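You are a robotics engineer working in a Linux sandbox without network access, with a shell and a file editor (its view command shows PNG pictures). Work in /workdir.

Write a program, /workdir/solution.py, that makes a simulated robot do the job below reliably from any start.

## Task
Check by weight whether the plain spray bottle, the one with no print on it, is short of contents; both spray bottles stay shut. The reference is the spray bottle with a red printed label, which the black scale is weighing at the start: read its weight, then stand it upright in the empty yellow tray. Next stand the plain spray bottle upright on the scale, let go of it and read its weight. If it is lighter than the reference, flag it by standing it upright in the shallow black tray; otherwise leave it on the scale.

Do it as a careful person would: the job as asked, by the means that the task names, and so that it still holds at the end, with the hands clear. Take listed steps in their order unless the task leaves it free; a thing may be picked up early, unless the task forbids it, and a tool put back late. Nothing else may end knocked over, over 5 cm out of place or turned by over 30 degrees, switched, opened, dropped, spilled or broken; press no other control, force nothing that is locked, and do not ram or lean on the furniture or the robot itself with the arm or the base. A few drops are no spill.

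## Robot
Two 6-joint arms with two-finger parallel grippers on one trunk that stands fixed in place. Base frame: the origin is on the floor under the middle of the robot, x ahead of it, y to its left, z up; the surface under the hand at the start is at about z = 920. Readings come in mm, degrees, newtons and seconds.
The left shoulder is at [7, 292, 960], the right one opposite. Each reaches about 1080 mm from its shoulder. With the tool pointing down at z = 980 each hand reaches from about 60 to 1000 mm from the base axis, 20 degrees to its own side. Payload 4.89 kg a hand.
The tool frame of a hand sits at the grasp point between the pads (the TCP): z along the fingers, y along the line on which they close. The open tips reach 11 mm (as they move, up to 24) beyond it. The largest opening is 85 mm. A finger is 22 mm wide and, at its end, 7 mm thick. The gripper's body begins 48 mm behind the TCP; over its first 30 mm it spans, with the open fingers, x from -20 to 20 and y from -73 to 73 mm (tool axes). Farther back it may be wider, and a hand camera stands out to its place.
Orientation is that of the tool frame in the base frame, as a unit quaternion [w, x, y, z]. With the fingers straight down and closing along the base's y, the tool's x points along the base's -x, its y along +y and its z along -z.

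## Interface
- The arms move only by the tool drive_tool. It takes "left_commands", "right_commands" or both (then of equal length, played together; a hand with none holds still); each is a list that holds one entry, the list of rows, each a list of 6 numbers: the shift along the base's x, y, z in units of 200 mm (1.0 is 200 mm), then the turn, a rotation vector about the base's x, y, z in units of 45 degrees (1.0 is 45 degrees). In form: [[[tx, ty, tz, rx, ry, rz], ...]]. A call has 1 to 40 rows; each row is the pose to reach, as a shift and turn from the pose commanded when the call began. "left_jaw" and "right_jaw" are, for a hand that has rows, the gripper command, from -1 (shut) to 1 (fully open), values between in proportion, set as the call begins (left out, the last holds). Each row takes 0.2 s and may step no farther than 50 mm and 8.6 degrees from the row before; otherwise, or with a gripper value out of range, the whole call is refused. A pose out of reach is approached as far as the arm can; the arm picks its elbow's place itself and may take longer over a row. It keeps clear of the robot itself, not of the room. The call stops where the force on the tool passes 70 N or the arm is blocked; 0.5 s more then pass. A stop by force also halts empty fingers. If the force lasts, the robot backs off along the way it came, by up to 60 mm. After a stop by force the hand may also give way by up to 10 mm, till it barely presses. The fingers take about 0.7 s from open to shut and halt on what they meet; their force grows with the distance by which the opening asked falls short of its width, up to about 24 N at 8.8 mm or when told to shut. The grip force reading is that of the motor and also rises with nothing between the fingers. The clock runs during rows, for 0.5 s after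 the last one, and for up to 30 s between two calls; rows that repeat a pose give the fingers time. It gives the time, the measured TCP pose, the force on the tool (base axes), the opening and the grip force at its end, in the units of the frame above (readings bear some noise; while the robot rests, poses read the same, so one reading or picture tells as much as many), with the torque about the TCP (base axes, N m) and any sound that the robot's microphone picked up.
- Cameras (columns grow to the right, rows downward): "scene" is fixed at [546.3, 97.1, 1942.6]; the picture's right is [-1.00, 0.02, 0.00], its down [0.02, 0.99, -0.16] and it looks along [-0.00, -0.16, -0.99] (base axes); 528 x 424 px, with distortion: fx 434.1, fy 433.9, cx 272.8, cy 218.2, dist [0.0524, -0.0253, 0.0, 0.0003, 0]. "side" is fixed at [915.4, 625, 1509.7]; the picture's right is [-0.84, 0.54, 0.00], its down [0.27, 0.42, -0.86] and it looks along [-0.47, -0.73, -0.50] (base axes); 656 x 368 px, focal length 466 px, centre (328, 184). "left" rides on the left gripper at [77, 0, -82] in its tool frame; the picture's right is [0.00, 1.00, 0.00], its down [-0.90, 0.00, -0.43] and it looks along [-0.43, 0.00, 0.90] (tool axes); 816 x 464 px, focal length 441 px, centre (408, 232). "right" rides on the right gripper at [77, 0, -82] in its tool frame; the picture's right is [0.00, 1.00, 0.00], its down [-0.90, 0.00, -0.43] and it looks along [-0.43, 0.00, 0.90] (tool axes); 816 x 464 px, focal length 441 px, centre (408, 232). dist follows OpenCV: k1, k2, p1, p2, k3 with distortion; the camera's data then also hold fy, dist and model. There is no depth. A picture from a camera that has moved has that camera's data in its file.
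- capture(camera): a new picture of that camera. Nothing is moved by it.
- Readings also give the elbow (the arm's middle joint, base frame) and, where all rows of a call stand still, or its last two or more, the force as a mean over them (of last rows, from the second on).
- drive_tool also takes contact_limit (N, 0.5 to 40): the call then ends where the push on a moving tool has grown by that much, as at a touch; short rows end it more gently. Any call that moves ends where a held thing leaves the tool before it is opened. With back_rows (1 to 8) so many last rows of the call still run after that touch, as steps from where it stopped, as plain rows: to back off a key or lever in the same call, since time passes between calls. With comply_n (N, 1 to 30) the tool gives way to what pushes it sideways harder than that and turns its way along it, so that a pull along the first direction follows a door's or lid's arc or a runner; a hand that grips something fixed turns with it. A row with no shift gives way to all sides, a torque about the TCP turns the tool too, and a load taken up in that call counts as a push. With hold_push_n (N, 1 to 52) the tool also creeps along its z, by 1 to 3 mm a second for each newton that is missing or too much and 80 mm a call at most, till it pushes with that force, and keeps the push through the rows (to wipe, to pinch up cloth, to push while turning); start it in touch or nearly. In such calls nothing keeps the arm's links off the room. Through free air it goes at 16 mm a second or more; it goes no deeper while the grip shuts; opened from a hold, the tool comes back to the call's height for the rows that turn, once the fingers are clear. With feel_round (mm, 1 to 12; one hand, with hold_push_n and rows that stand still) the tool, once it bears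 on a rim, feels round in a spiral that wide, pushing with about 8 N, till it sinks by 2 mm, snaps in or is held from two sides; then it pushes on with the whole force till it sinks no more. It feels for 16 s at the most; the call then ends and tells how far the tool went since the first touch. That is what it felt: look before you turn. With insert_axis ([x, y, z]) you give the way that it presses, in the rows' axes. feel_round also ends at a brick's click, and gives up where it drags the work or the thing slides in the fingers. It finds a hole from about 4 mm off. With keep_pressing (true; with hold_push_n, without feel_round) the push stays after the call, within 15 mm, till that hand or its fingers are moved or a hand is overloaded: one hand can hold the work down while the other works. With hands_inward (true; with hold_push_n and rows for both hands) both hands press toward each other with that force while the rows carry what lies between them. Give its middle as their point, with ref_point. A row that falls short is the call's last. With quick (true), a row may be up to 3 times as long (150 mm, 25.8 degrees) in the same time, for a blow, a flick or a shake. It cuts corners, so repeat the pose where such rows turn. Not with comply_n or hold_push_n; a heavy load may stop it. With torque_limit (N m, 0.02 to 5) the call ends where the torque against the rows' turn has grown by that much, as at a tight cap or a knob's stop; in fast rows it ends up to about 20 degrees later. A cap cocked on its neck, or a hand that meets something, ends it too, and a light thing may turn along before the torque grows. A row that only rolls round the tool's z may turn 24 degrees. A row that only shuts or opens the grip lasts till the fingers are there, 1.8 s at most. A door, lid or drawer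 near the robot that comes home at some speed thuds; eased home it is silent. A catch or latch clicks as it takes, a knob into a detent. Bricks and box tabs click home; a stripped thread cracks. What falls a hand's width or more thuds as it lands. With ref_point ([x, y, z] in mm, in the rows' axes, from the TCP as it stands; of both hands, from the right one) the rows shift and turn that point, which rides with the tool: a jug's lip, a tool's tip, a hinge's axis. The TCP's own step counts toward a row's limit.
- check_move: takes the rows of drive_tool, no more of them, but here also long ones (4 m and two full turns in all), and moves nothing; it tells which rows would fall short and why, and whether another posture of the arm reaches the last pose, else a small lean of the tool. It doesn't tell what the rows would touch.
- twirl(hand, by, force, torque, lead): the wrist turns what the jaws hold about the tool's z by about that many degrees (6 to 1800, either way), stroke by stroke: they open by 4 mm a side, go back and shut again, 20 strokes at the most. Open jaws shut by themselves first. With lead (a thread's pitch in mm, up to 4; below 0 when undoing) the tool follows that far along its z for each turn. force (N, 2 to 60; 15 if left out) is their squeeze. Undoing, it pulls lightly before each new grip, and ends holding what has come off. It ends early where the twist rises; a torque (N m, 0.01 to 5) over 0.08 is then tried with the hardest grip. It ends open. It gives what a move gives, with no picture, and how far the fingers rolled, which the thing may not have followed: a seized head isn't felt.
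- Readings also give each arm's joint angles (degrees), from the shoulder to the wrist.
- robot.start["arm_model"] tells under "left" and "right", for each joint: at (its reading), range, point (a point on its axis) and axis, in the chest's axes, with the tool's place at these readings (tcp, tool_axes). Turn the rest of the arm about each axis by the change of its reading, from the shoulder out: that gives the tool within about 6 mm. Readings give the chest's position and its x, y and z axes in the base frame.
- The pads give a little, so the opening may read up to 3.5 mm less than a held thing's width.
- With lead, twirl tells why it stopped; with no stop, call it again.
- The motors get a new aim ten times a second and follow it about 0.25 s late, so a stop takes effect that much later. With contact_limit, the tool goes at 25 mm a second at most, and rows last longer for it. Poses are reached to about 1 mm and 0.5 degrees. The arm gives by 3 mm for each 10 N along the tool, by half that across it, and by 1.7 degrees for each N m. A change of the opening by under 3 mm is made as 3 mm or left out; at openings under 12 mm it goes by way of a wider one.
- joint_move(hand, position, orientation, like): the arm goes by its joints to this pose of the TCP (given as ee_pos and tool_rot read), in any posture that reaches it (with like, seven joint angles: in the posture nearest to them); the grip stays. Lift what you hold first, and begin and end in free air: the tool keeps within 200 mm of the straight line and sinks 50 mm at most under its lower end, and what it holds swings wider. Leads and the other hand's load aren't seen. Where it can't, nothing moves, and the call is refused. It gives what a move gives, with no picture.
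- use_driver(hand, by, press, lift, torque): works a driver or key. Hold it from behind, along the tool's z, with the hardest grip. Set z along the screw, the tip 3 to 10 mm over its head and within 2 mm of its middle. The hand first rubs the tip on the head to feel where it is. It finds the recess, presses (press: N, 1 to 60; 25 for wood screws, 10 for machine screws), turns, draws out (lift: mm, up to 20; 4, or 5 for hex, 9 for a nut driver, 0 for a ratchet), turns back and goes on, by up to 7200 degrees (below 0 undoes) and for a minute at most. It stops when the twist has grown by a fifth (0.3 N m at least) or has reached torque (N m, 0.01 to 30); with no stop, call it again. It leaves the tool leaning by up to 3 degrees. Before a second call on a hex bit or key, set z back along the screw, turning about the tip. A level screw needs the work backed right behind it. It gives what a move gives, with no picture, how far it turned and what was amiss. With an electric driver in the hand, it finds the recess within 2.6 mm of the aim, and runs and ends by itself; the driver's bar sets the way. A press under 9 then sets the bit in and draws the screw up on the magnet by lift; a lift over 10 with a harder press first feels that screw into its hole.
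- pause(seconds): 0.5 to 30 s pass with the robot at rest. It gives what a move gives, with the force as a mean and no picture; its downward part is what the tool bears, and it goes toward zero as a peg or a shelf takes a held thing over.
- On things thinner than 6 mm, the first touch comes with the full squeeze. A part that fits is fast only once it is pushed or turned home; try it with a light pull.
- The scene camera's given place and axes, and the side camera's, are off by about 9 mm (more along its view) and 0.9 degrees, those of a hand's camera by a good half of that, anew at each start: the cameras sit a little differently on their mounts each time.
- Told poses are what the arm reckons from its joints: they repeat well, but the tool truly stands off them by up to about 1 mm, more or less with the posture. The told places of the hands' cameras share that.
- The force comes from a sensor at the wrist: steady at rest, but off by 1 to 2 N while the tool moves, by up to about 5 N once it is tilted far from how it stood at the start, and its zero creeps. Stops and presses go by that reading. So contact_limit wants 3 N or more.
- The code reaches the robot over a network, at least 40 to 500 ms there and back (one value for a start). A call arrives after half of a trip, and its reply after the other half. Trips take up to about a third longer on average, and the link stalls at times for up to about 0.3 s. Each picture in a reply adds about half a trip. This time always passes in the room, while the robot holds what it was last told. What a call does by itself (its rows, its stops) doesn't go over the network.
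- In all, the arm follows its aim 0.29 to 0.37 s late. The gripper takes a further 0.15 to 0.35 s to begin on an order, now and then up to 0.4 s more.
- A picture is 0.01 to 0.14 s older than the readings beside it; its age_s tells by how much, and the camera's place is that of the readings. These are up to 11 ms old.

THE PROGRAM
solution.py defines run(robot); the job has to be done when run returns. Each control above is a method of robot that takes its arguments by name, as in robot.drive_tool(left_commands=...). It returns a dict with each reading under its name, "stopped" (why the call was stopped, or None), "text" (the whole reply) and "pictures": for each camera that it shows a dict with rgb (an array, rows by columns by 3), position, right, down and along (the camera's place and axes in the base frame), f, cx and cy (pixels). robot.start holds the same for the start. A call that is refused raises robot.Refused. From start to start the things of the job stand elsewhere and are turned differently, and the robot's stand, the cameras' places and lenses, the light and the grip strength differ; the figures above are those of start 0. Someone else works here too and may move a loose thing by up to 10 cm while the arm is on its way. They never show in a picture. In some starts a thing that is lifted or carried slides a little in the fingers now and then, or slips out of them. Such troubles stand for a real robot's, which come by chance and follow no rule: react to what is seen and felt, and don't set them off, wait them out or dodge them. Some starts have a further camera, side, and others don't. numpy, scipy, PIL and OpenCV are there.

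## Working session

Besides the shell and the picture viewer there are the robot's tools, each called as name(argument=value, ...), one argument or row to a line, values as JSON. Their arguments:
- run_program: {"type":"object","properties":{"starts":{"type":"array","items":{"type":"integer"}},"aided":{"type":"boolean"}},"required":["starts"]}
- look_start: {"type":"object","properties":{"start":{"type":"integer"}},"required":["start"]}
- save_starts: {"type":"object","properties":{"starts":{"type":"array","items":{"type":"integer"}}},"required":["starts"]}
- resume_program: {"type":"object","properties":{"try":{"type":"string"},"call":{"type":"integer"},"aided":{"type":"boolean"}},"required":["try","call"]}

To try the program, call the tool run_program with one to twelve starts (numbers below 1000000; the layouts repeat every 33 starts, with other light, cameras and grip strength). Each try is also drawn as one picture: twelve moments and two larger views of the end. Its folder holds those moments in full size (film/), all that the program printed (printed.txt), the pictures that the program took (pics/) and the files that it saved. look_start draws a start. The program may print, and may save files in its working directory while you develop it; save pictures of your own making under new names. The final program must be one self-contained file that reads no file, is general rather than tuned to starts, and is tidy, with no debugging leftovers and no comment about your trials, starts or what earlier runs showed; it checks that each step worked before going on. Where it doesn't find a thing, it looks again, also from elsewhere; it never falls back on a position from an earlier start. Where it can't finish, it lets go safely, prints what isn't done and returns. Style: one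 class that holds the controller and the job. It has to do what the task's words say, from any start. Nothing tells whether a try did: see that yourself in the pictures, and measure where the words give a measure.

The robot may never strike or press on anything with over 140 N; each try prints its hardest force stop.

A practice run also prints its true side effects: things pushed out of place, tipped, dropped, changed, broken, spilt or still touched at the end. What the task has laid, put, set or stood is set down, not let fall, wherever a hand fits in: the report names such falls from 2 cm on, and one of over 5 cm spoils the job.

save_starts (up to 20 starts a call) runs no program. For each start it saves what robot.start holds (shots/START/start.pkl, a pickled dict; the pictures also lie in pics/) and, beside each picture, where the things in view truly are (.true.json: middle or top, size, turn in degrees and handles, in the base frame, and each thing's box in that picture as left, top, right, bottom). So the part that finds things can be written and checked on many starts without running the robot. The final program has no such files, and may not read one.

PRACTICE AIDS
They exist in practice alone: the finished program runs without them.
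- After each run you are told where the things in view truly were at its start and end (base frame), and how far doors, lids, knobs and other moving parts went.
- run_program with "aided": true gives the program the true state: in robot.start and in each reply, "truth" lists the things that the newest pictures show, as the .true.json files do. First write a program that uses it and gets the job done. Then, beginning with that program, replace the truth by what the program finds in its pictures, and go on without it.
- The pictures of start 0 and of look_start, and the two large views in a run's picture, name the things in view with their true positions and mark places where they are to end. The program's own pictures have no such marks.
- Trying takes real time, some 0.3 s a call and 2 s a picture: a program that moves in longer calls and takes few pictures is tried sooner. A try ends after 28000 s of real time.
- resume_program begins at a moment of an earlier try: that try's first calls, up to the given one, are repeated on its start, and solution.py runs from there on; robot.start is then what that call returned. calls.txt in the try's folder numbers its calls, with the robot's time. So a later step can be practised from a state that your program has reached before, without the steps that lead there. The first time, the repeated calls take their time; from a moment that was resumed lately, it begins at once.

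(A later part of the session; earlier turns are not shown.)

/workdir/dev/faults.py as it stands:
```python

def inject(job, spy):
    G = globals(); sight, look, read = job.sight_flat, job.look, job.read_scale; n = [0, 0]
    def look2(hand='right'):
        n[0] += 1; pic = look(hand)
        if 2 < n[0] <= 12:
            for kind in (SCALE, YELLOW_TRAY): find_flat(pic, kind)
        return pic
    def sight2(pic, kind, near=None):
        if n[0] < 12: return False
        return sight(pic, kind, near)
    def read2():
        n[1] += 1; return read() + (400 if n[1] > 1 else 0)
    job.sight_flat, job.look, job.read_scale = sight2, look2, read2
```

```bash
cd /workdir/dev && wc -l part1.py part2.py && cat part1.py
```

```text
  336 part1.py
  409 part2.py
  745 total
"""Weighs the plain spray bottle against the labelled one, and flags it if it is lighter.

The right hand carries the bottles by their red collars, from the side, so that the spray head overhangs a finger.
The left hand only lends its camera, to watch the place where a bottle is being set down.
Lengths are in mm and angles in degrees. A pose is (x, y, z, heading): of a bottle, its foot and where its nozzle
points; of a tray or the scale, the middle of the surface that bears a bottle and the way of its long side.
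"""
from contextlib import suppress
from types import SimpleNamespace

import cv2
import numpy as np
from scipy import ndimage, optimize
from scipy.spatial.transform import Rotation

UP = np.array([0.0, 0.0, 1.0])
SHOULDER = np.array([60.0, -420.0])     # the right arm's first axis
CAMERA = np.array([77.0, 0.0, -81.0])   # a hand camera in its tool frame
CAMERA_TILT = 25.5
BENCH_Z = 924
NEAREST_X = 300                         # the robot's own stand lies nearer than this
CLEAR_DEPTH = 130                       # beyond the scale's middle; tall things may stand farther back
CARRY_Z = 975                           # a carried bottle's foot
TRAVEL_Z = 1290                         # an empty hand passes over the bottles
GRIP_HEIGHT = 218                       # above the foot: high on the collar, under the spray head
OPENING = 54                            # the finger still fits between collar and trigger

REFERENCE, PLAIN = "labelled bottle", "plain bottle"
SCALE, YELLOW_TRAY, BLACK_TRAY = "scale", "yellow tray", "black tray"
FLATS = {
    SCALE: SimpleNamespace(colour="dark", size=(220, 170), corner=18, flare=2, base=933, top=939, floor=938.5,
                           middle=(18, 0, 0), room=(70, 73)),
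    YELLOW_TRAY: SimpleNamespace(colour="yellow", size=(200, 160), corner=10, flare=5, base=923, top=942, floor=926.5,
                                 middle=(0, 0, 0), room=(90, 70)),
    BLACK_TRAY: SimpleNamespace(colour="dark", size=(170, 160), corner=10, flare=5, base=923, top=940, floor=926.5,
                                middle=(0, 0, 0), room=(72, 72)),
}
DISPLAY = SimpleNamespace(along=-86, width=61, height=25)
DIGITS = """
@DIGITS@
"""


# Geometry

def way(heading):
    """The level unit vector of a heading."""
    return np.array([np.cos(np.radians(heading)), np.sin(np.radians(heading)), 0.0])


def bearing(vector):
    return np.degrees(np.arctan2(vector[1], vector[0]))


def wrap(angle):
    return (angle + 180) % 360 - 180


def apart(a, b):
    """The level distance between two places."""
    return float(np.hypot(a[0] - b[0], a[1] - b[1]))


def aim(heading, dip):
    """The tool pointing along a heading and dipped below level, its fingers closing sideways."""
    forward = np.cos(np.radians(dip)) * way(heading) - np.sin(np.radians(dip)) * UP
    left = way(heading + 90)
    return Rotation.from_matrix(np.column_stack([np.cross(left, forward), left, forward]))


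def axes(pose):
    return np.array([way(pose[3]), way(pose[3] + 90), UP])


def placed(points, pose):
    """Points of a thing's own frame in the base frame."""
    return pose[:3] + np.asarray(points, float) @ axes(pose)


def drum(radius, low, high):
    return np.array([radius * way(turn) + z * UP for turn in range(0, 360, 18) for z in (low, high)])


def slab(outline, near, far):
    return np.array([(u, v, z) for u, z in outline for v in (near, far)], float)


def flat_shape(kind, margin=0):
    """The corners of the scale's or a tray's outer shape."""
    flat = FLATS[kind]
    ring = np.array([way(quarter + turn) for quarter in range(0, 360, 90) for turn in (1, 30, 60, 89)])
    corners = np.sign(ring) * (np.array([*flat.size, 0]) / 2 - flat.corner)
    return np.vstack([corners + (flat.corner + margin) * ring + (flat.top - flat.floor) * UP,
                      corners + (flat.corner + margin - flat.flare) * ring + (flat.base - flat.floor) * UP])


# The sprayer as convex parts, with whether each is red: collar, trigger and nozzle; neck, stem and head.
CHEEK = ((32, 245), (51, 245), (47.5, 269.5), (34, 269.5))
SPRAYER = (
    (drum(16.1, 203.5, 223.3), True),
    (slab(CHEEK, 10, 11), True),
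    (slab(CHEEK, -11, -10), True),
    (slab(((32, 243.5), (52, 237), (51, 249), (32, 247)), -10, 10), True),
    (slab(((40, 241), (53, 238), (59.5, 218), (52.5, 218)), -5, 5), True),
    (slab(((52.5, 218), (59.5, 218), (72, 200), (69.5, 196.5)), -5, 5), True),
    (slab(((56, 255), (70, 255), (70, 269.5), (56, 269.5)), -7.5, 7.5), True),
    (drum(19, 190, 203.5), False),
    (drum(11.3, 223.3, 241), False),
    (slab(((-11, 241), (12, 241), (32, 246), (32, 274), (-7, 274), (-23, 258)), -10, 10), False),
    (slab(((32, 247), (56, 250), (56, 274), (32, 274)), -10, 10), False),
)
COLLAR = (0, 0, 213)
BOTTLE_BULK = (np.vstack([drum(46, -3, 140), drum(25, 140, 225)]),
               slab(((-26, 200), (78, 190), (78, 278), (-26, 278)), -15, 15))
# A wide open finger, from its inner face: its pad and linkage, and its edges with the side on which they are lighter.
FINGER = [np.array([(x, y, z) for x in (-half, half) for y, z in outline]) for half, outline in (
    (11.5, ((0, 12), (8.5, 12), (9, -30), (0, -30))),
    (13, ((6, -20), (14, -21), (21, -32), (36, -32), (42, -45), (6, -45))))]
FINGER_EDGES = (((-11, 0, 6), (-11, 0, -16), 0), ((-7, 0, 10), (7, 0, 10), 0), ((11, 1, 10), (11, 6, 10), 0),
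                ((11, 1.3, 8), (11, 1.3, -20), 1), ((11, 7.6, 0), (11, 7.6, -20), -1))


# Pictures

def project(pic, points):
    """The pixels at which a picture shows these points."""
    rays = np.asarray(points, float) - pic["position"]
    depth = np.maximum(rays @ pic["along"], 5.0)
    return np.stack([pic["cx"] + pic["f"] * (rays @ pic["right"]) / depth,
                     pic["cy"] + pic["f"] * (rays @ pic["down"]) / depth], -1)


def at_height(pic, pixel, z):
    """Where the ray of a pixel meets a level."""
    ray = pic["f"] * pic["along"] + (pixel[0] - pic["cx"]) * pic["right"] + (pixel[1] - pic["cy"]) * pic["down"]
    return pic["position"] + ray * (z - pic["position"][2]) / min(ray[2], -1e-6)


def sample(image, pixels):
    return ndimage.map_coordinates(image, [pixels[..., 1], pixels[..., 0]], order=1)


def fill(canvas, pixels, value):
    hull = cv2.convexHull(np.round(np.clip(pixels, -2000, 3000) * 16).astype(np.int32))
    cv2.fillConvexPoly(canvas, hull, value, cv2.LINE_8, 4)


def colour_maps(rgb):
    """How light each pixel is, and how surely (0 to 1) it is red, yellow or dark."""
    rgb = rgb.astype(np.float32)
    r, g, b = np.moveaxis(rgb, 2, 0)
    red = (r - np.maximum(g, b) - np.maximum(g - b, 0)) / (r + 15)
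    smooth = cv2.GaussianBlur(rgb, (0, 0), 0.8)
    least = smooth.min(2)
    white = np.median(smooth[least >= np.percentile(least, 92)], 0)
    r, g, b = np.moveaxis(smooth / np.maximum(white, 20), 2, 0)
    yellow = (g - b - abs(r - g)) / (g + 0.08)
    return dict(grey=rgb.mean(2), red=np.clip((red - 0.2) / 0.25, 0, 1), yellow=np.clip((yellow - 0.12) / 0.14, 0, 1),
                dark=np.clip((0.62 - np.maximum(r, g)) / 0.2, 0, 1))


def unhidden(pic, shapes=()):
    """1 where neither the camera's own fingers nor these convex shapes lie in the picture."""
    seen = np.ones_like(pic["grey"])
    shift = (0, pic["opening"] / 2, 13 * (1 - (pic["opening"] / 86) ** 2))
    fingers = [pic["tcp"] + pic["tool"].apply((part + shift) * (1, side, 1)) for part in FINGER for side in (-1, 1)]
    for shape in [*fingers, *shapes]:
        fill(seen, project(pic, shape), 0)
    return seen


def climb(score, start, steps, rounds):
    """The nearest peak of a score, searched from these first steps."""
    simplex = np.eye(len(steps) + 1, len(steps), -1)
    found = optimize.minimize(lambda amounts: -score(start + amounts @ steps), simplex[0], method="Nelder-Mead",
                              options=dict(initial_simplex=simplex, maxfev=rounds, xatol=0.02, fatol=1e-3))
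    return start + found.x @ steps


def mount_error(pics):
    """How far a hand camera sits off its told place, in the tool frame, from where it shows the open fingers."""
    pic = pics[0]
    points, normals, signs = [], [], []
    for side in (-1, 1):
        for a, b, sign in FINGER_EDGES:
            line = (np.linspace(a, b, 10) + (0, pic["opening"] / 2, 0)) * (1, side, 1)
            line = pic["tcp"] + pic["tool"].apply(line)
            du, dv = np.diff(project(pic, line[[0, -1]]), axis=0)[0]
            normal = np.array([dv, -du]) / np.hypot(du, dv)
            points += list(line)
            normals += [normal * np.copysign(1, normal[0] * side)] * 10
            signs += [sign] * 10
    points, normals, signs = np.array(points), np.array(normals), np.array(signs)
    lights = [cv2.GaussianBlur(np.log(each["grey"] + 12), (0, 0), 1.0) for each in pics]
    error = np.zeros(3)
    for span, count, reach in (((15, 15, 22), 25, 3), ((2, 2, 2), 11, 2), ((0.5, 0.5, 0.5), 7, 1.5)):
        tried = error + np.stack(np.meshgrid(*np.linspace(-np.array(span), span, count).T), -1).reshape(-1, 3)
        pixels = project(pic, points - pic["tool"].apply(tried)[:, None])
        contrast = 0
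        for light in lights:
            step = sample(light, pixels + reach * normals) - sample(light, pixels - reach * normals)
            contrast = contrast + np.tanh(4 * np.where(signs, signs * step, abs(step))).mean(1)
        error = tried[contrast.argmax()]
    return error


def find_flat(pic, kind, hiding=(), near=None):
    """The likeliest pose of the scale or a tray, and how well it fits (up to 1)."""
    flat = FLATS[kind]
    seen, colour = unhidden(pic, hiding), pic[flat.colour]
    low, high = ((150, -700), (1000, 750)) if near is None else (near[:2] - 300, near[:2] + 300)
    x, y = np.meshgrid(np.arange(low[0], high[0], 5.0), np.arange(low[1], high[1], 5.0))
    pixels = project(pic, np.stack([x, y, np.full_like(x, flat.top - 4)], -1))
    known, shown = sample(seen, pixels), sample(seen * colour, pixels)
    around = np.stack(np.meshgrid(*[np.arange(-160, 161, 5.0)] * 2), -1)
    quality, pose = -np.inf, None
    for heading in range(0, 360 if kind == SCALE else 180, 6):
        u, v = around @ way(heading)[:2], around @ way(heading + 90)[:2]
        out = np.maximum(abs(u) - flat.size[0] / 2, abs(v) - flat.size[1] / 2)
        zones = [(out < -4, 0.5), ((out < -1) & (out > -12), 1), ((out > 4) & (out < 20), -1.5)]
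        if kind == SCALE:
            out = np.maximum(abs(u - DISPLAY.along) - DISPLAY.height / 2, abs(v) - DISPLAY.width / 2)
            zones += [(out < -2, -1), ((out > 3) & (out < 12), 1.5)]
        score = 0
        for zone, weight in zones:
            area, share = (cv2.filter2D(image, -1, np.float32(zone / zone.sum()), borderType=cv2.BORDER_CONSTANT)
                           for image in (known, shown))
            score = score + weight * (2 * share - area) / np.maximum(area, 0.6)
        score *= (x > NEAREST_X) / sum(abs(weight) for _, weight in zones)
        best = score.argmax()
        if score.flat[best] > quality:
            quality, pose = score.flat[best], np.array([x.flat[best], y.flat[best], flat.floor, heading])
    gain, shape = seen * (2 * colour - 1), flat_shape(kind)

    def cover(pose):
        drawn = np.zeros(seen.shape, np.uint8)
        fill(drawn, project(pic, placed(shape, pose)), 1)
        return cv2.sumElems(cv2.bitwise_and(gain, gain, mask=drawn))[0] / 1000

    for size in (5, -2):
        pose = climb(cover, pose, size * np.array([(1, 0, 0, 0), (0, 1, 0, 0), (0, 0, 0, 0.6)]), 80)
    return pose, quality


def fit_bottle(pic, guess, turns=(-12, 0, 12), held=False):
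    """The bottle's pose near a guess that best explains the red in a picture, and how well (up to 1).

    A standing bottle keeps to the height of the guess; a held one keeps to its place, but may have slid down.
    """
    drops, firmness = ((0, 12), (0.003, 0.003, 0)) if held else ((0,), (0, 0, 0.0007))
    corners = np.vstack([part for part, _ in SPRAYER])
    ends = np.cumsum([len(part) for part, _ in SPRAYER])[:-1]
    middles = np.array([part.mean(0) for part, _ in SPRAYER])
    ray = placed(COLLAR, guess) - pic["position"]
    zoom = 2 * max(ray @ pic["along"], 60) / pic["f"]
    outline = project(pic, placed(corners, guess)) * zoom
    origin = outline.min(0) - 80
    size = np.minimum(outline.max(0) + 80 - origin, 700).astype(int)
    window = np.array([[zoom, 0, -origin[0]], [0, zoom, -origin[1]]])
    seen, red = (cv2.warpAffine(image, window, size) for image in (unhidden(pic), pic["red"]))
    gain = seen * (2 * red - 1)

    def draw(pose):
        parts = np.split(project(pic, placed(corners, pose)) * zoom - origin, ends)
        drawn = np.zeros(seen.shape, np.uint8)
        for k in np.argsort(-np.linalg.norm(placed(middles, pose) - pic["position"], axis=1)):
            fill(drawn, parts[k], int(SPRAYER[k][1]))
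        return drawn

    def cover(pose):
        return gain[draw(pose) > 0].sum() / 4000 - (pose - guess)[:3] ** 2 @ firmness

    ray /= np.linalg.norm(ray)
    side = way(bearing(ray) + 90)
    steps = np.array([(*2 * ray, 0), (*side, 0), (*np.cross(side, ray), 0), (0, 0, 0, 2.5)])
    pose = max((climb(cover, guess + (0, 0, -drop, turn), 5 * steps, 60) for turn in turns for drop in drops),
               key=cover)
    for size in (2, -1):
        pose = climb(cover, pose, size * steps, 100)
    drawn = draw(pose)
    nearby = cv2.dilate(drawn, np.ones((31, 31), np.uint8))
    return pose, 2 * (seen * red * drawn).sum() / max((seen * (drawn + red * nearby)).sum(), 3500)


def find_bottles(pic, floor_at):
    """The poses of the standing bottles in a picture taken from above; any red patch may be a collar."""
    _, _, stats, middles = cv2.connectedComponentsWithStats(np.uint8(pic["red"] > 0.5))
    seen, found = unhidden(pic), []
    for area, pixel in zip(stats[1:, cv2.CC_STAT_AREA], middles[1:]):
        spot = at_height(pic, pixel, BENCH_Z + COLLAR[2])
        true_area = area * ((spot - pic["position"]) @ pic["along"] / pic["f"]) ** 2
        in_view = sample(seen, project(pic, spot + drum(65, 0, 40))).mean() > 0.85
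        if in_view and NEAREST_X < spot[0] < 1100 and abs(spot[1]) < 800 and 200 < true_area < 2500:
            guess = np.array([*at_height(pic, pixel, floor_at(spot) + COLLAR[2])[:2], floor_at(spot), 0])
            found.append(fit_bottle(pic, guess, turns=range(0, 360, 30)))
    return [pose for pose, quality in sorted(found, key=lambda each: -each[1]) if quality > 0.81]


def display_ink(pic, scale):
    """The scale's display squared up at 4 pixels a mm, 1 where it is inked; None if it isn't seen whole."""
    across, along = np.meshgrid(np.arange(-220, 220) / 4, np.arange(-130, 130) / 4)
    spots = np.stack([DISPLAY.along - along, -across, np.zeros_like(along)], -1)
    patch = sample(pic["grey"], project(pic, placed(spots, scale)))
    light = cv2.threshold(patch.astype(np.uint8), 0, 1, cv2.THRESH_OTSU)[1]
    for outline in cv2.findContours(light, cv2.RETR_LIST, cv2.CHAIN_APPROX_SIMPLE)[0]:
        middle, (width, height), angle = cv2.minAreaRect(outline)
        if width < height:
            width, height, angle = height, width, angle + 90
        if abs(width / 4 - DISPLAY.width) < 6 and abs(height / 4 - DISPLAY.height) < 4:
            c, s, _ = way((angle + 90) % 180 - 90)
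            u, v = np.meshgrid(np.linspace(-0.5, 0.5, 244) * width, np.linspace(-0.5, 0.5, 100) * height)
            face = sample(patch, np.stack([u * c - v * s, u * s + v * c], -1) + middle)
            ink, ground = np.percentile(face[8:-8, 8:-8], (2, 70))
            return np.clip((ground - face) / max(ground - ink, 10), 0, 1).astype(np.float32)
    return None


def read_display(pic, scale):
    """The grams that the scale shows (centred, before a "g"), or None if they can't be made out for sure."""
    ink = display_ink(pic, scale)
    if ink is None:
        return None
    marks = np.array([[".-+*#".index(mark) for mark in row] for row in DIGITS.split()], np.float32)
    glyphs = [cv2.resize(marks[digit::10], (44, 60), interpolation=cv2.INTER_CUBIC) for digit in range(10)]
    margin = 8 + np.argmax(ink[12:70, 8:].max(0) > 0.6)
    count = int(np.clip(round(4 - margin / 22), 1, 3))
    grams = 0
    for place in range(count):
        left = round(85 + 44.3 * (place - count / 2))
        cell = ink[6:76, left - 7:left + 51]
        fits = np.array([cv2.matchTemplate(cell, glyph, cv2.TM_CCOEFF_NORMED).max() for glyph in glyphs])
        second, best = np.sort(fits)[-2:]
        if best < 0.8 or best - second < 0.03:
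            return None
        grams = 10 * grams + int(fits.argmax())
    return grams
```

```bash
cd /workdir/dev && cat build.py && sed -n 1,330p part2.py
```

```text
import sys
s=open('/workdir/dev/part1.py').read().replace('@DIGITS@',open('/workdir/dev/digits.txt').read())+open('/workdir/dev/part2.py').read()
open('/workdir/dev/sol.py','w').write(s)
open('/workdir/solution.py','w').write(s+(open('/workdir/dev/suffix.py').read() if 'final' not in sys.argv else '')+(open('/workdir/dev/faults.py').read() if 'faults' in sys.argv else ''))


class BottleCheck:
    """The controller and the job. A step that doesn't work out raises RuntimeError."""

    def __init__(self, robot):
        self.robot = robot
        self.now = dict(robot.start)
        self.mount = {"left": np.zeros(3), "right": np.zeros(3)}
        self.flats = {}
        self.bottles = {}
        self.held = None

    # Arms and cameras

    def tool(self, hand="right"):
        w, x, y, z = self.now[f"{hand}_tool_rot"]
        return np.array(self.now[f"{hand}_ee_pos"], float), Rotation.from_quat([x, y, z, w])

    def heading(self):
        return bearing(self.tool()[1].apply((0, 1, 0))) - 90

    def move(self, position, rotation=None, hand="right", pace=45, touch=None):
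        """Goes straight to a pose, by pace mm a row. Tells whether it ended on a touch of that many newtons."""
        stops = {"contact_limit": touch} if touch else {}
        for _ in range(4):
            here, facing = self.tool(hand)
            rotation = facing if rotation is None else rotation
            shift, turn = position - here, np.degrees((rotation * facing.inv()).as_rotvec())
            count = 1 + int(max(np.linalg.norm(shift) / pace, np.linalg.norm(turn) / min(8, pace / 4)))
            rows = np.outer(np.arange(1, count + 1)[:40] / count, [*shift / 200, *turn / 45])
            self.now.update(self.robot.drive_tool(**{f"{hand}_commands": [rows.tolist()]}, **stops))
            if self.now["stopped"]:
                if touch:
                    return True
                raise RuntimeError(f"the {hand} arm was {self.now['stopped']}")
            if np.linalg.norm(position - self.tool(hand)[0]) < 6:
                return False
        raise RuntimeError(f"the {hand} hand doesn't reach {np.round(position)}")

    def set_opening(self, opening):
        self.now.update(self.robot.drive_tool(right_commands=[[[0.0] * 6] * 4], right_jaw=opening / 42.5 - 1))

    def rise(self, hand="right", height=TRAVEL_Z):
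        here = self.tool(hand)[0]
        if here[2] < height - 3:
            self.move(np.array([here[0], here[1], height]), hand=hand)

    def travel(self, position, rotation):
        """Takes the empty right hand to a pose, over the tops of the bottles."""
        self.park_left()
        here = self.tool()[0]
        if here[2] < TRAVEL_Z - 25:
            self.move(np.array([here[0], here[1], TRAVEL_Z]), aim(self.heading(), 55))
        self.move(np.array([position[0], position[1], max(position[2], TRAVEL_Z)]), rotation)
        if position[2] < TRAVEL_Z - 3:
            self.move(position)

    def park_left(self):
        """Takes the left hand out of the right arm's way."""
        post = np.array([400.0, 740.0, 1370.0])
        if np.linalg.norm(self.tool("left")[0] - post) > 10:
            self.move(post, aim(-25, 75), "left")

    def picture(self, hand, reply):
        """A hand camera's picture with its colour maps, the tool's pose and the camera's true place."""
        pic = dict(reply["pictures"][hand])
        pic.update({key: np.array(pic[key], float) for key in ("position", "right", "down", "along")})
        tcp, tool = self.tool(hand)
        pic.update(colour_maps(pic["rgb"]), tcp=tcp, tool=tool, opening=self.now[f"{hand}_gripper_width"],
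                   position=pic["position"] + tool.apply(self.mount[hand]))
        return pic

    def look(self, hand="right"):
        self.now.update(self.robot.capture(camera=hand))
        return self.picture(hand, self.now)

    def watch(self, place, offset=(-100, 360)):
        """A picture of a place from the left hand, which stays beside and above the right one."""
        camera = np.array([max(place[0] + offset[0], 400), place[1] + offset[1], 1430])
        sight = place[:3] + 100 * UP - camera
        rotation = aim(bearing(sight), CAMERA_TILT + np.degrees(np.arctan2(-sight[2], np.hypot(*sight[:2]))))
        position = camera - rotation.apply(CAMERA)
        if np.linalg.norm(position - self.tool("left")[0]) > 25:
            self.move(position, rotation, "left")
        return self.look("left")

    def look_down(self, place, steep=False):
        """A picture of a place from the right hand, high over the bottles."""
        place, heading = np.array([place[0], place[1], 1320.0]), self.stance(place)
        back, dip = (170, 72) if steep else (280, 60)
        back = np.clip(back, apart(place, SHOULDER) - 700, apart(place, SHOULDER) - 230)
        self.travel(place - back * way(heading), aim(heading, dip))
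        return self.look()

    @staticmethod
    def stance(place):
        """The heading with which the right hand comes to a place, its wrist clear of both shoulders."""
        return bearing(place[:2] - SHOULDER) - np.interp(place[1], (100, 350), (25, 0))

    # Finding things

    def spot(self, kind):
        """Where a bottle is to stand on the scale or in a tray."""
        return placed(FLATS[kind].middle, self.flats[kind])

    def margin(self, place, kind):
        """How far a place lies inside the scale's pan or a tray's floor."""
        offset = axes(self.flats[kind]) @ (place[:3] - self.spot(kind))
        return min(FLATS[kind].room - abs(offset[:2]))

    def floor_at(self, place):
        return max([BENCH_Z] + [FLATS[kind].floor for kind in self.flats if self.margin(place, kind) > 0])

    def sight_flat(self, pic, kind, near=None):
        """Notes where a picture shows the scale or a tray, and tells whether it does."""
        hiding = [placed(part, pose) for pose in self.bottles.values() for part in BOTTLE_BULK]
        if kind == BLACK_TRAY and SCALE in self.flats:
            hiding.append(placed(flat_shape(SCALE, 3), self.flats[SCALE]))
        pose, quality = find_flat(pic, kind, hiding, near)
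        if quality < 0.66:
            return False
        self.flats[kind] = pose
        return True

    def survey(self):
        """Sets the hand cameras right by their own fingers, and finds the scale and the trays."""
        first = {hand: self.picture(hand, self.robot.start) for hand in self.mount}
        for hand in self.mount:
            self.rise(hand, 1320)
        pics = []
        for x, y in ((330, 0), (400, 140), (400, -140), (300, -60), (440, 40)):
            posts = {"left": np.array([x, y + 260, 1330.0]), "right": np.array([x, y - 200, 1330.0])}
            for hand in ("left", "right") if posts["left"][1] > self.tool("left")[0][1] else ("right", "left"):
                self.move(posts[hand], aim(0, 90), hand)
            for hand in list(first):
                self.mount[hand] = mount_error([self.look(hand), first.pop(hand)])
            pics = [self.look("right"), self.look("left")] + pics
            for kind in FLATS:
                for pic in pics:
                    if kind not in self.flats and (kind != BLACK_TRAY or SCALE in self.flats):
                        self.sight_flat(pic, kind)
            if len(self.flats) == len(FLATS):
                self.bottles[REFERENCE] = np.array([*self.spot(SCALE), self.flats[SCALE][3] + 90])
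                return
        raise RuntimeError("not found: " + ", ".join(kind for kind in FLATS if kind not in self.flats))

    def watch_flat(self, kind):
        """Finds the scale or a tray anew with the left hand's camera."""
        last = self.flats[kind]
        for offset in ((-100, 360), (0, 320), (-170, 330)):
            if self.sight_flat(self.watch(last, offset), kind, last):
                return

    def sight_bottle(self, pic, name):
        """Notes where a picture from above shows a bottle, and tells whether it does."""
        last = self.bottles.get(name)
        others = [pose for other, pose in self.bottles.items() if other != name]
        for pose in find_bottles(pic, self.floor_at):
            if all(apart(pose, other) > (120 if last is None else apart(pose, last)) for other in others):
                self.bottles[name] = np.array([pose[0], pose[1], self.floor_at(pose), pose[3]])
                return True
        return False

    def seek(self, name):
        """Looks for a bottle where it last was, then along the bench. Returns the picture that shows it."""
        views = [(self.bottles[name], steep) for steep in (False, True) if name in self.bottles]
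        views += [((self.flats[SCALE][0] + depth, y), False)
                  for depth in (240, 0) for y in (0, -130, 130, -260, 260, -390, 390)]
        for place, steep in views:
            pic = self.look_down(place, steep)
            if self.sight_bottle(pic, name):
                return pic
        raise RuntimeError(f"the {name} isn't to be seen standing")

    def stands_on(self, name, kind):
        """Whether a look from above shows a bottle upright and wholly on the scale or in a tray."""
        last = self.flats[kind]
        if not self.sight_flat(self.seek(name), kind, last):
            self.sight_flat(self.look_down(last, steep=True), kind, last)
        return self.margin(self.bottles[name], kind) > 36

    def read_scale(self):
        """Reads the display, with the hands off the scale, till two readings in a row agree."""
        for side, height in ((0, 1130), (60, 1150), (-60, 1150), (0, 1230), (0, 1130)):
            scale = self.flats[SCALE]
            self.travel(np.array([*placed((-145, side, 0), scale)[:2], height]), aim(scale[3], 90))
            last = None
            for _ in range(4):
                pic = self.look()
                self.sight_flat(pic, SCALE, scale)
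                grams = read_display(pic, self.flats[SCALE])
                if None not in (grams, last) and abs(grams - last) <= 1:
                    return grams
                last = grams
                self.now.update(self.robot.pause(seconds=0.5))
        raise RuntimeError("the scale can't be read")

    # Handling a bottle

    def grip_heading(self, name):
        """The way in to a bottle: across its nozzle, easy on the arm, and clear of what else stands there."""
        bottle = self.bottles[name]

        def cost(heading):
            across = abs(wrap(bottle[3] - heading))
            wrist = bottle[:3] - 325 * way(heading)
            bend = wrap(bearing(wrist[:2] - SHOULDER) - heading)
            total = abs(across - 97) + 20 * max(across - 99, 0) + 10 * max(abs(bend - 15) - 65, 0)
            total += 3 * max(145 - apart(wrist, SHOULDER), apart(wrist, SHOULDER) - 710, 0)
            if bottle[0] > self.flats[SCALE][0] + CLEAR_DEPTH:
                total += 30 * max(abs(heading) - 35, 0)
            for other, pose in self.bottles.items():
                if other != name:
                    behind = np.clip((bottle - pose)[:3] @ way(heading), 0, 330)
                    total += 3 * max(125 - apart(pose, bottle[:3] - behind * way(heading)), 0)
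            return total

        return min(np.arange(-60.0, 90.0), key=cost)

    def close_look(self, name):
        """Fits the bottle that is between or just before the right fingers; returns its pose, or None."""
        pose, quality = fit_bottle(self.look(), self.bottles[name], held=self.held is not None)
        return pose if quality > 0.65 else None

    def approach(self, name):
        """Brings the open fingers round a bottle's collar, looking again at every stage."""
        for _ in range(4):
            before, heading = self.bottles[name], self.grip_heading(name)
            self.travel(np.array([*before[:2], TRAVEL_Z]) - 150 * way(heading), aim(heading, 50))
            if not self.sight_bottle(self.look(), name):
                self.seek(name)
            elif apart(before, self.bottles[name]) < 30 and abs(heading - self.grip_heading(name)) < 20:
                break
        else:
            raise RuntimeError(f"the {name} doesn't stay put")
        self.set_opening(OPENING)
        for back, up in ((85, 15), (42, 0), (0, 0)):
            bottle = self.bottles[name]
            heading = self.grip_heading(name) if back else heading
            goal = bottle[:3] + (GRIP_HEIGHT + up) * UP - back * way(heading)
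            touched = self.move(goal, aim(heading, 0), pace=45 if up else 20, touch=None if up else 8)
            pose = None if touched else self.close_look(name)
            if pose is None or apart(pose, bottle) > (25 if up else 9) or abs(pose[2] - bottle[2]) > 8:
                self.move(goal + (back - 95) * way(heading), pace=20)
                raise RuntimeError(f"the {name} isn't where it was" if not touched else "something is in the way")
            self.bottles[name] = np.array([pose[0], pose[1], bottle[2], pose[3] if back else bottle[3]])
        collar = self.bottles[name][:3] + GRIP_HEIGHT * UP
        if apart(collar, self.tool()[0]) > 2.5:
            self.move(collar, pace=5)

    def grips_collar(self):
        return 28 < self.now["right_gripper_width"] < 38

    def check_hold(self):
        """Makes sure that the collar is in the fingers, and returns how far it has slid down in them."""
        tcp = self.tool()[0]
        self.bottles[self.held.name] = np.array([*tcp - GRIP_HEIGHT * UP, self.heading() + self.held.nozzle])
        pose = self.close_look(self.held.name) if self.grips_collar() else None
        if pose is None:
            raise RuntimeError(f"the {self.held.name} isn't held by its collar")
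        return tcp[2] - GRIP_HEIGHT - pose[2]

    def carry(self, place, heading):
        self.move(np.array([place[0], place[1], CARRY_Z + GRIP_HEIGHT]), aim(heading, 0), pace=28)

    def pick(self, name):
        self.approach(name)
        bottle = self.bottles[name]
        self.held = SimpleNamespace(name=name, nozzle=bottle[3] - self.heading(), origin=bottle, heading=self.heading())
        self.set_opening(0)
        self.check_hold()
        self.move(np.array([*bottle[:2], CARRY_Z + GRIP_HEIGHT]), pace=15)
        self.check_hold()

    def bring(self, kind):
        """Carries the held bottle over the middle of the scale or a tray, wherever that now is."""
        here, heading, goal = self.tool()[0], self.heading(), self.spot(kind)
        too_deep = here[0] - max(self.flats[SCALE][0] + CLEAR_DEPTH, goal[0])
        if too_deep > 0:
            here = here - too_deep / max(way(heading)[0], 0.7) * way(heading)
            self.carry(here, heading)
        for name, other in self.bottles.items():
            passed = (other[1] - here[1]) * (other[1] - goal[1]) < 0
            if name != self.held.name and passed and other[0] - 140 < max(here[0], goal[0]):
                corner = np.array([other[0] - 140, other[1]])
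                self.carry(corner, self.stance(corner))
        for _ in range(4):
            self.carry(goal, self.stance(goal))
            self.check_hold()
            self.watch_flat(kind)
            if apart(goal, self.spot(kind)) < 15:
                return (goal + self.spot(kind)) / 2
            goal = self.spot(kind)
        raise RuntimeError(f"the {kind} doesn't stay put")

    def touch_down(self, floor):
        self.move(np.array([*self.tool()[0][:2], floor + GRIP_HEIGHT - 10]), pace=5, touch=4)

    def set_down(self, place):
        """Lowers the held bottle till its foot bears, and lets go if that is at the height of this place."""
        if apart(place, self.tool()[0]) > 2:
            self.carry(place, self.heading())
        for _ in range(3):
            self.touch_down(place[2])
            if self.tool()[0][2] - GRIP_HEIGHT - self.check_hold() < place[2] + 7:
                return self.release(place[2])
        raise RuntimeError(f"something is under the {self.held.name}")

    def release(self, floor):
        """Loosens the grip, and sinks the fingers away from a spray head that may have come to rest on one."""
        self.set_opening(44)
        self.move(np.array([*self.tool()[0][:2], floor + GRIP_HEIGHT - 1]), pace=5)
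        self.withdraw(floor)

    def withdraw(self, floor):
        """Opens the fingers and draws them back, keeping the bottle midway between them."""
        name, heading = self.held.name, self.heading()
        self.bottles[name] = np.array([*self.tool()[0][:2], floor, heading + self.held.nozzle])
        self.held = None
        self.set_opening(OPENING)
        for _ in range(10):
            pose, here = self.close_look(name), self.tool()[0]
            if pose is None:
                break
            self.bottles[name][[0, 1, 3]] = pose[[0, 1, 3]]
            ahead, aside, _ = axes((*here, heading)) @ (pose[:3] - here)
            if ahead > 75:
                return
            back = max(-ahead, 0) if abs(aside) > 4 and ahead < 35 else 45
```

```bash
cd /workdir/dev && sed -n 330,409p part2.py; cat digits.txt; python kin.py ../runs/017_* | tail -12
```

```text
            back = max(-ahead, 0) if abs(aside) > 4 and ahead < 35 else 45
            self.move(here + aside * way(heading + 90) - back * way(heading), pace=15)
        self.move(np.array([*self.bottles[name][:2], here[2]]) - 90 * way(heading), pace=10)

    def let_go(self):
        """Stands what is held back where it came from, or as near as the arm gets, and takes both hands clear."""
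        self.park_left()
        held = self.held
        if held and self.grips_collar():
            with suppress(RuntimeError):
                self.carry(self.tool()[0], self.heading())
                if apart(self.tool()[0], held.origin) > 20:
                    self.carry(held.origin[:3] - 110 * way(held.heading), held.heading)
                    self.carry(held.origin, held.heading)
            floor = self.floor_at(self.tool()[0])
            self.touch_down(floor)
            self.release(floor)
        elif held:
            self.withdraw(self.floor_at(self.tool()[0]))
        self.rise()

    # The job

    def stand(self, name, kind):
        """Sees to it that a bottle stands on the scale or in a tray, beginning anew whenever a step goes wrong."""
        for _ in range(6):
            try:
                self.pick(name)
                self.set_down(self.bring(kind))
            except RuntimeError as trouble:
                print(f"Trouble: {trouble}.")
                self.let_go()
            if self.stands_on(name, kind):
                return
        raise RuntimeError(f"the {name} doesn't get to stand in its place")

    def weigh(self, name):
        """A bottle's weight. A reading counts only if the bottle is then seen to stand on the scale."""
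        for _ in range(3):
            grams = self.read_scale()
            if self.stands_on(name, SCALE):
                print(f"The {name} weighs {grams} g.")
                return grams
            self.stand(name, SCALE)
        raise RuntimeError(f"the {name} doesn't stay on the scale")

    def do_job(self, to_do):
        self.survey()
        self.seek(PLAIN)
        reference = self.weigh(REFERENCE)
        to_do.pop(0)
        self.stand(REFERENCE, YELLOW_TRAY)
        to_do.pop(0)
        self.stand(PLAIN, SCALE)
        to_do.pop(0)
        lighter = self.weigh(PLAIN) < reference - 2
        to_do.pop(0)
        print(f"The {PLAIN} is short of contents." if lighter else f"The {PLAIN} isn't short and stays on the scale.")
        if lighter:
            self.stand(PLAIN, BLACK_TRAY)
        to_do.pop(0)
        if not self.stands_on(REFERENCE, YELLOW_TRAY):
            self.stand(REFERENCE, YELLOW_TRAY)

    def run(self):
        to_do = [f"reading the {REFERENCE}'s weight", f"standing it in the {YELLOW_TRAY}",
                 f"standing the {PLAIN} on the scale", "reading its weight", "flagging it if it is lighter",
                 f"making sure that the {REFERENCE} still stands in its tray"]
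        try:
            self.do_job(to_do)
        except (RuntimeError, self.robot.Refused) as trouble:
            print(f"Giving up: {trouble}. Not done: {'; '.join(to_do)}.")
        try:
            self.let_go()
        except (RuntimeError, self.robot.Refused) as trouble:
            print(f"The hands may not be clear: {trouble}.")


def run(robot):
    BottleCheck(robot).run()
...--++-... ....-++-... ...--+--... ...--+--... ......-+--. .--++++++-. ...--++--.. .---------- ...--++--.. ...--+--...
..+*****+-. ..-+*##+... .-+****#*-. .-+***##*-. .....+*#*-. .-*#*****+. ..-****#*-. .+*****##*- .-+******+. .-+*****+..
.-##+--*#+. .-***##+... .+#*+--*#*- .+#*+-+*#*- ....-*##*-. .+#*-----.. .-*#+--**+- .------+#*- .+##---+#*- .+#*-.-*#+.
-*#*-..+#*- .-+--*#+... .-+-...+#*- .-+-...+#*- ...-**+#*-. .+#*-...... .+#*-...--. ......-**-. -*#*-..+##- -*#+...+#*-
-*#+...+#*- ....-*#+... .......+#*- ......-*#+. ..-**-+#*-. .+#*++++-.. -*#+-----.. .....-*#+.. .+**-.-+#*- -*#+...+##-
-*#+...+##- ....-*#+... .....-+#*+. ....+***+-. .-+*-.-#*-. .+##***#*+. -*#******-. .....+#*-.. ..+****#*-. .*#*-..+##-
-*#+...+##- ....-*#+... ....-*#*-.. ....+***+-. .+*+..-#*-. .+++---*##- -*#*+--*#*- ....-**-... .-+**++**+. .-*#*++*##-
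-*#+...+#*- ....-*#+... ..-+**+-... ......-+#*- +**+--+##+- .......-*#+ -*#+...-##+ ....*#+.... -*#*-..-##+ ..-+++-+#*-
+*#+...+#*- -...-*#+... .-+#*-..... ----...-##+ +*#***###** .--....-*#+ -*#+...-##+ ...-##-.... -*#+...-*#+ .......+#*-
-+#*---*#+. ....-*#+-.. .+##+-----. -*#*-.-+##- ------+##+- -**+-.-+#*- .+#*-.-+#*- ...+#*-.... -*#*-..+##+ .+*+-.-*#+.
.-*#***#*-. .+***###**+ -*##******- .+*#***##+. ......-**-. .+*#***#*+. .-+#***#*+. ...*#+..... .+*#*++*#+- .-*#****+..
..-+++++-.. .-+++++++++ .+++++++++- ..-+***+-.. ......-++-. ..-++*++-.. ...-++++-.. ...-+-..... ..-+++++-.. ..--++--...017_start122 [222.   1.   7.  71.] elbow 141.3 wrist r 277
017_start124 [183.   1.   7.  88.] elbow 134.5 wrist r 317
017_start125 [197.   1.   7.  66.] elbow 137.3 wrist r 297
017_start199 [171.   7.   7.   3.] elbow 136.4 wrist r 311
017_start264 [199.   1.   7.  64.] elbow 146.8 wrist r 238
017_start346 [233.   1.   7.  78.] elbow 137.9 wrist r 296
017_start433 [157.   1.   7.  68.] elbow 137.9 wrist r 293
017_start511 [236.   8.   7. 117.] elbow 136.7 wrist r 300
017_start621 [145.   1.   7.  65.] elbow 153.9 wrist r 229
```

```bash
cd /workdir && ls runs/017_start433 runs/017_start433/film; cat runs/017_start433/printed.txt | tail -20
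```

```text
runs/017_start433:
calls.txt
film
film.png
log.txt
meta.pkl
pics
printed.txt
solution.py
track.pkl

runs/017_start433/film:
00_0s.png
01_14s.png
02_33s.png
03_43s.png
04_62s.png
05_76s.png
06_96s.png
07_108s.png
08_128s.png
09_142s.png
10_168s.png
11_183s.png
```

View /workdir/runs/017_start199/film.png

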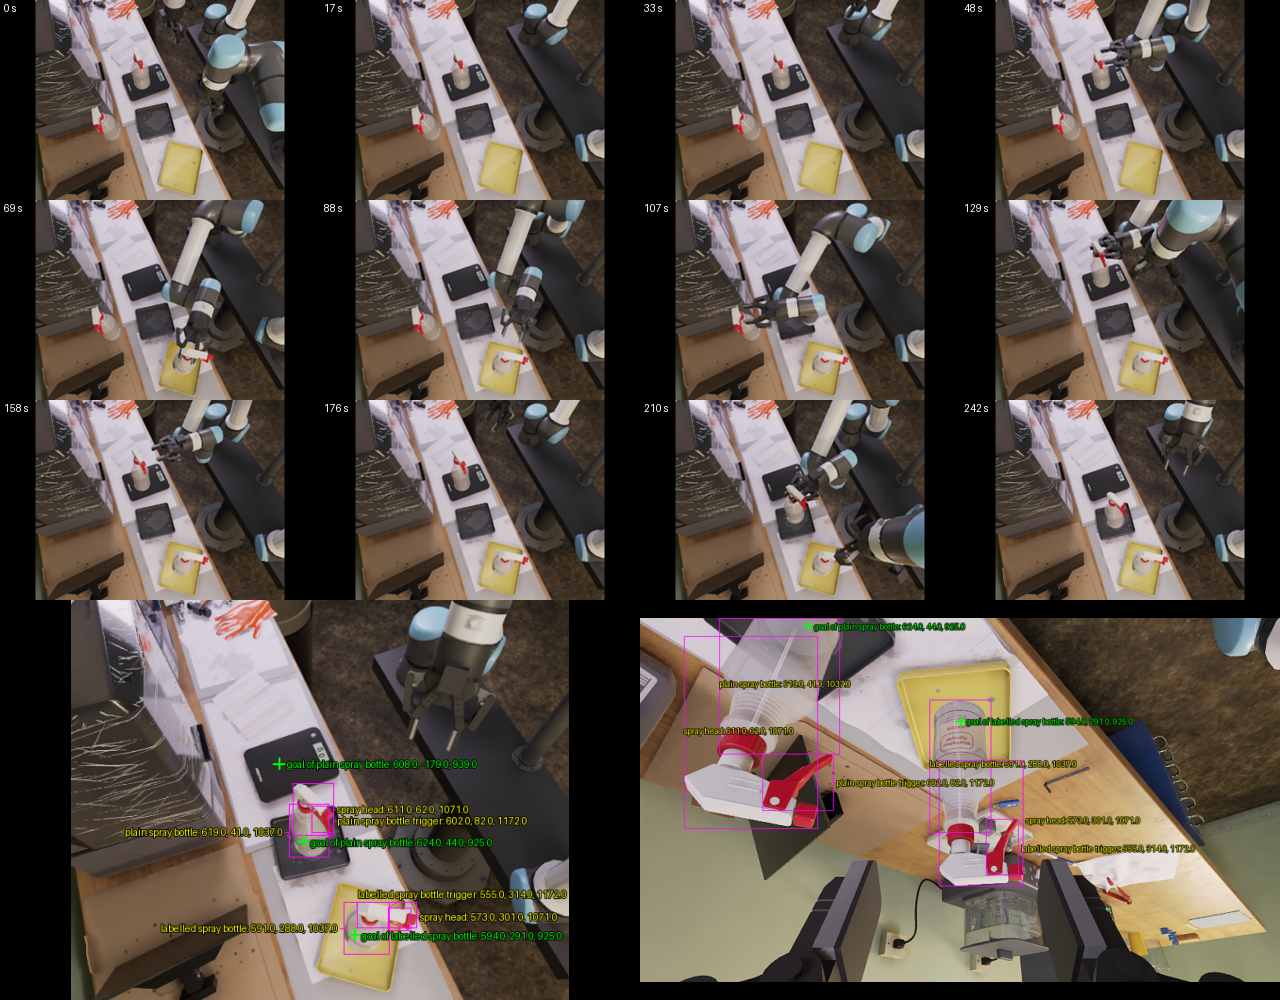

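```bash
cd /workdir && cat runs/017_start199/printed.txt; ls runs/017_start199/pics | grep png | tr '\n' ' '; cat runs/017_start199/calls.txt | cut -c1-110 | head -120; cat dev/suffix.py | head -70
```

```text
000_left.png 000_right.png 000_scene.png 000_side.png 006_left.png 007_right.png 008_right.png 009_left.png 014_right.png 018_right.png 021_right.png 025_right.png 027_right.png 031_right.png 034_right.png 036_right.png 039_right.png 041_right.png 044_right.png 046_left.png 050_right.png 055_right.png 058_right.png 060_right.png 065_right.png 068_right.png 072_right.png 075_right.png 077_right.png 081_right.png 083_right.png 087_right.png 090_left.png 093_right.png 098_right.png 100_right.png 103_right.png 105_right.png 107_right.png 112_right.png 116_right.png 118_right.png 122_right.png 124_right.png 128_right.png 130_right.png 132_right.png 135_right.png 137_right.png 139_right.png 142_left.png 145_right.png 150_right.png 152_right.png 154_right.png 159_right.png 161_right.png 1 1.5 s drive_tool
2 3.2 s drive_tool
3 5.1 s drive_tool
4 6.8 s drive_tool
5 7.2 s capture
6 8.4 s capture
7 9.3 s capture
8 10.2 s capture
9 16.7 s drive_tool
10 19.2 s drive_tool
11 19.7 s capture
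12 22.6 s drive_tool
13 24.5 s drive_tool
14 25.1 s capture
15 27.9 s pause
16 28.4 s capture
17 31.8 s drive_tool
18 33.5 s drive_tool
19 34.0 s capture
20 37.8 s drive_tool
21 38.3 s capture
22 41.8 s drive_tool
23 44.3 s drive_tool
24 45.0 s capture
25 48.4 s drive_tool
26 48.9 s capture
27 52.1 s drive_tool
28 52.6 s capture
29 55.2 s drive_tool
30 55.7 s capture
31 57.7 s drive_tool
32 58.2 s capture
33 63.1 s drive_tool
34 63.6 s capture
35 66.7 s drive_tool
36 67.2 s capture
37 69.3 s drive_tool
38 72.8 s drive_tool
39 73.3 s capture
40 76.0 s drive_tool
41 77.3 s drive_tool
42 79.5 s drive_tool
43 80.0 s capture
44 82.3 s drive_tool
45 82.8 s capture
46 85.0 s drive_tool
47 85.5 s capture
48 88.4 s drive_tool
49 90.9 s drive_tool
50 93.0 s drive_tool
51 93.5 s capture
52 97.6 s drive_tool
53 98.1 s capture
54 100.7 s drive_tool
55 103.5 s drive_tool
56 104.0 s capture
57 107.3 s drive_tool
58 107.8 s capture
59 110.8 s drive_tool
60 111.4 s capture
61 113.1 s drive_tool
62 115.6 s drive_tool
63 116.1 s capture
64 118.3 s drive_tool
65 118.8 s capture
66 121.3 s drive_tool
67 124.4 s drive_tool
68 124.9 s capture
69 129.4 s drive_tool
70 129.9 s capture
71 132.6 s drive_tool
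72 135.1 s drive_tool
73 135.6 s capture
74 138.2 s drive_tool
75 140.1 s drive_tool
76 142.6 s drive_tool
77 143.1 s capture
78 144.7 s drive_tool
79 145.3 s capture
80 147.0 s drive_tool
81 147.4 s capture
82 149.7 s drive_tool
83 150.2 s capture
84 152.5 s drive_tool
85 152.9 s capture
86 158.3 s drive_tool
87 160.8 s drive_tool
88 163.0 s drive_tool
89 163.5 s capture
90 167.0 s drive_tool
91 168.9 s drive_tool
92 169.4 s capture
93 172.4 s pause
94 172.9 s capture
95 176.4 s drive_tool
96 178.1 s drive_tool
97 178.6 s capture
98 182.0 s drive_tool
99 182.5 s capture
100 185.2 s drive_tool
101 187.7 s drive_tool
102 188.2 s capture
103 191.5 s drive_tool
104 192.0 s capture
105 195.2 s drive_tool
106 195.8 s capture
107 198.6 s drive_tool
108 199.2 s capture
109 201.2 s drive_tool
110 201.8 s capture
111 204.8 s drive_tool
112 205.3 s capture
113 209.9 s drive_tool
114 210.4 s capture
115 212.5 s drive_tool
116 215.9 s drive_tool
117 216.4 s capture
118 218.9 s drive_tool
119 220.2 s drive_tool
120 222.3 s drive_tool


import pickle, builtins, traceback
_L, _P, _Y, _K, _S = 'labelled spray bottle', 'plain spray bottle', 'finished parts tray', 'draining tray', 'bench scale'
_N = {REFERENCE: _L, PLAIN: _P, YELLOW_TRAY: _Y, BLACK_TRAY: _K, SCALE: _S}
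class _Spy:
    def __init__(s, r):
        s.r = r; s.start = r.start; s.Refused = r.Refused; s.truth = {}; s.meta = []; s.track = []; s.log = open('log.txt', 'w'); s.job = None; s.n = 0; s.t = 0; s.note(r.start)
    def say(s, *a):
        builtins.print('%3d %5.1f' % (s.n, s.t), *[np.round(x, 1).tolist() if isinstance(x, np.ndarray) else round(float(x), 2) if isinstance(x, (float, np.floating)) else x for x in a], file=s.log, flush=True)
    def note(s, o):
        s.t = o.get('clock', s.t); s.track.append([o.get('left_joint angles'), o.get('right_joint angles'), s.t])
        for x in o.get('truth') or []:
            if 'centre' in x and x['name'] in _N.values():
                old = s.truth.get(x['name']); held = s.job and s.job.held and _N[s.job.held.name]
                if old and x['name'] != held and (np.linalg.norm(np.subtract(old['centre'], x['centre'])) > 7 or abs(x['tilt'] - old['tilt']) > 3):
                    s.say('MOVED', x['name'], old['centre'], x['centre'], old.get('yaw'), x.get('yaw'), 'tilt', x.get('tilt'))
                s.truth[x['name']] = x
        return o
    def drive_tool(s, **k):
        s.n += 1; o = s.note(s.r.drive_tool(**k))
        if o['stopped'] and 'as much as was asked' not in o['stopped']: s.say('STOP', o['stopped'][:150])
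        if o.get('sound') or 'thud' in o['text']: s.say('SOUND', o.get('sound'))
        return o
    def pause(s, **k): s.n += 1; return s.note(s.r.pause(**k))
    def capture(s, camera):
        s.n += 1; o = s.note(s.r.capture(camera=camera))
        tag = '/'.join(f.name for f in traceback.extract_stack()[-6:-2])
        s.meta.append(dict(tag=tag, cam=camera, n=s.n, now={k: v for k, v in s.job.now.items() if k not in ('pictures', 'text', 'truth')}, truth=dict(s.truth), mount=dict(s.job.mount), bottles={k: v.copy() for k, v in s.job.bottles.items()}, flats=dict(s.job.flats)))
        return o
def run(robot):
    spy = _Spy(robot); job = spy.job = BottleCheck(spy); G = globals()
    G['print'] = lambda *a: spy.say('PRINT', *a)
    def err(n, p):
        t = spy.truth.get(_N[n]); return t and (np.array(p[:2]) - t['centre'][:2]).round().tolist()
    ff = G.setdefault('_ff', find_flat); fb = G.setdefault('_fb', fit_bottle)
    def find_flat2(pic, kind, *a):
        p, q = ff(pic, kind, *a); spy.say('flat', kind, p.round(), q, err(kind, p)); return p, q
    def fit_bottle2(pic, guess, **k):
        p, q = fb(pic, guess, **k)
        who = traceback.extract_stack()[-3].name; who = traceback.extract_stack()[-2].name if who in ('stand', 'do_job', 'sight_bottle') else who
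        if who != 'find_bottles' or q > .55: spy.say('fit', who, p.round(), q, 'd', p - guess if who != 'find_bottles' else '')
        return p, q
    G['find_flat'], G['fit_bottle'] = find_flat2, fit_bottle2
    ch = job.check_hold
    def check_hold():
        v = ch(); t = spy.truth.get(_N[job.held.name])
        if v > 4: spy.say('SLID', v, 'tcp z', job.tool()[0][2], *((axes((0, 0, 0, job.heading())) @ (t['centre'] - job.tool()[0]), t['tilt']) if t else ()))
        return v
    job.check_hold = check_hold
    if 'inject' in G: inject(job, spy)
    try: job.run()
    finally:
        spy.say('END', job.mount['left'], job.mount['right'], {k[:3]: v.round().tolist() for k, v in job.bottles.items()})
        pickle.dump(spy.track, open('track.pkl', 'wb')); pickle.dump(spy.meta, open('meta.pkl', 'wb'))
```

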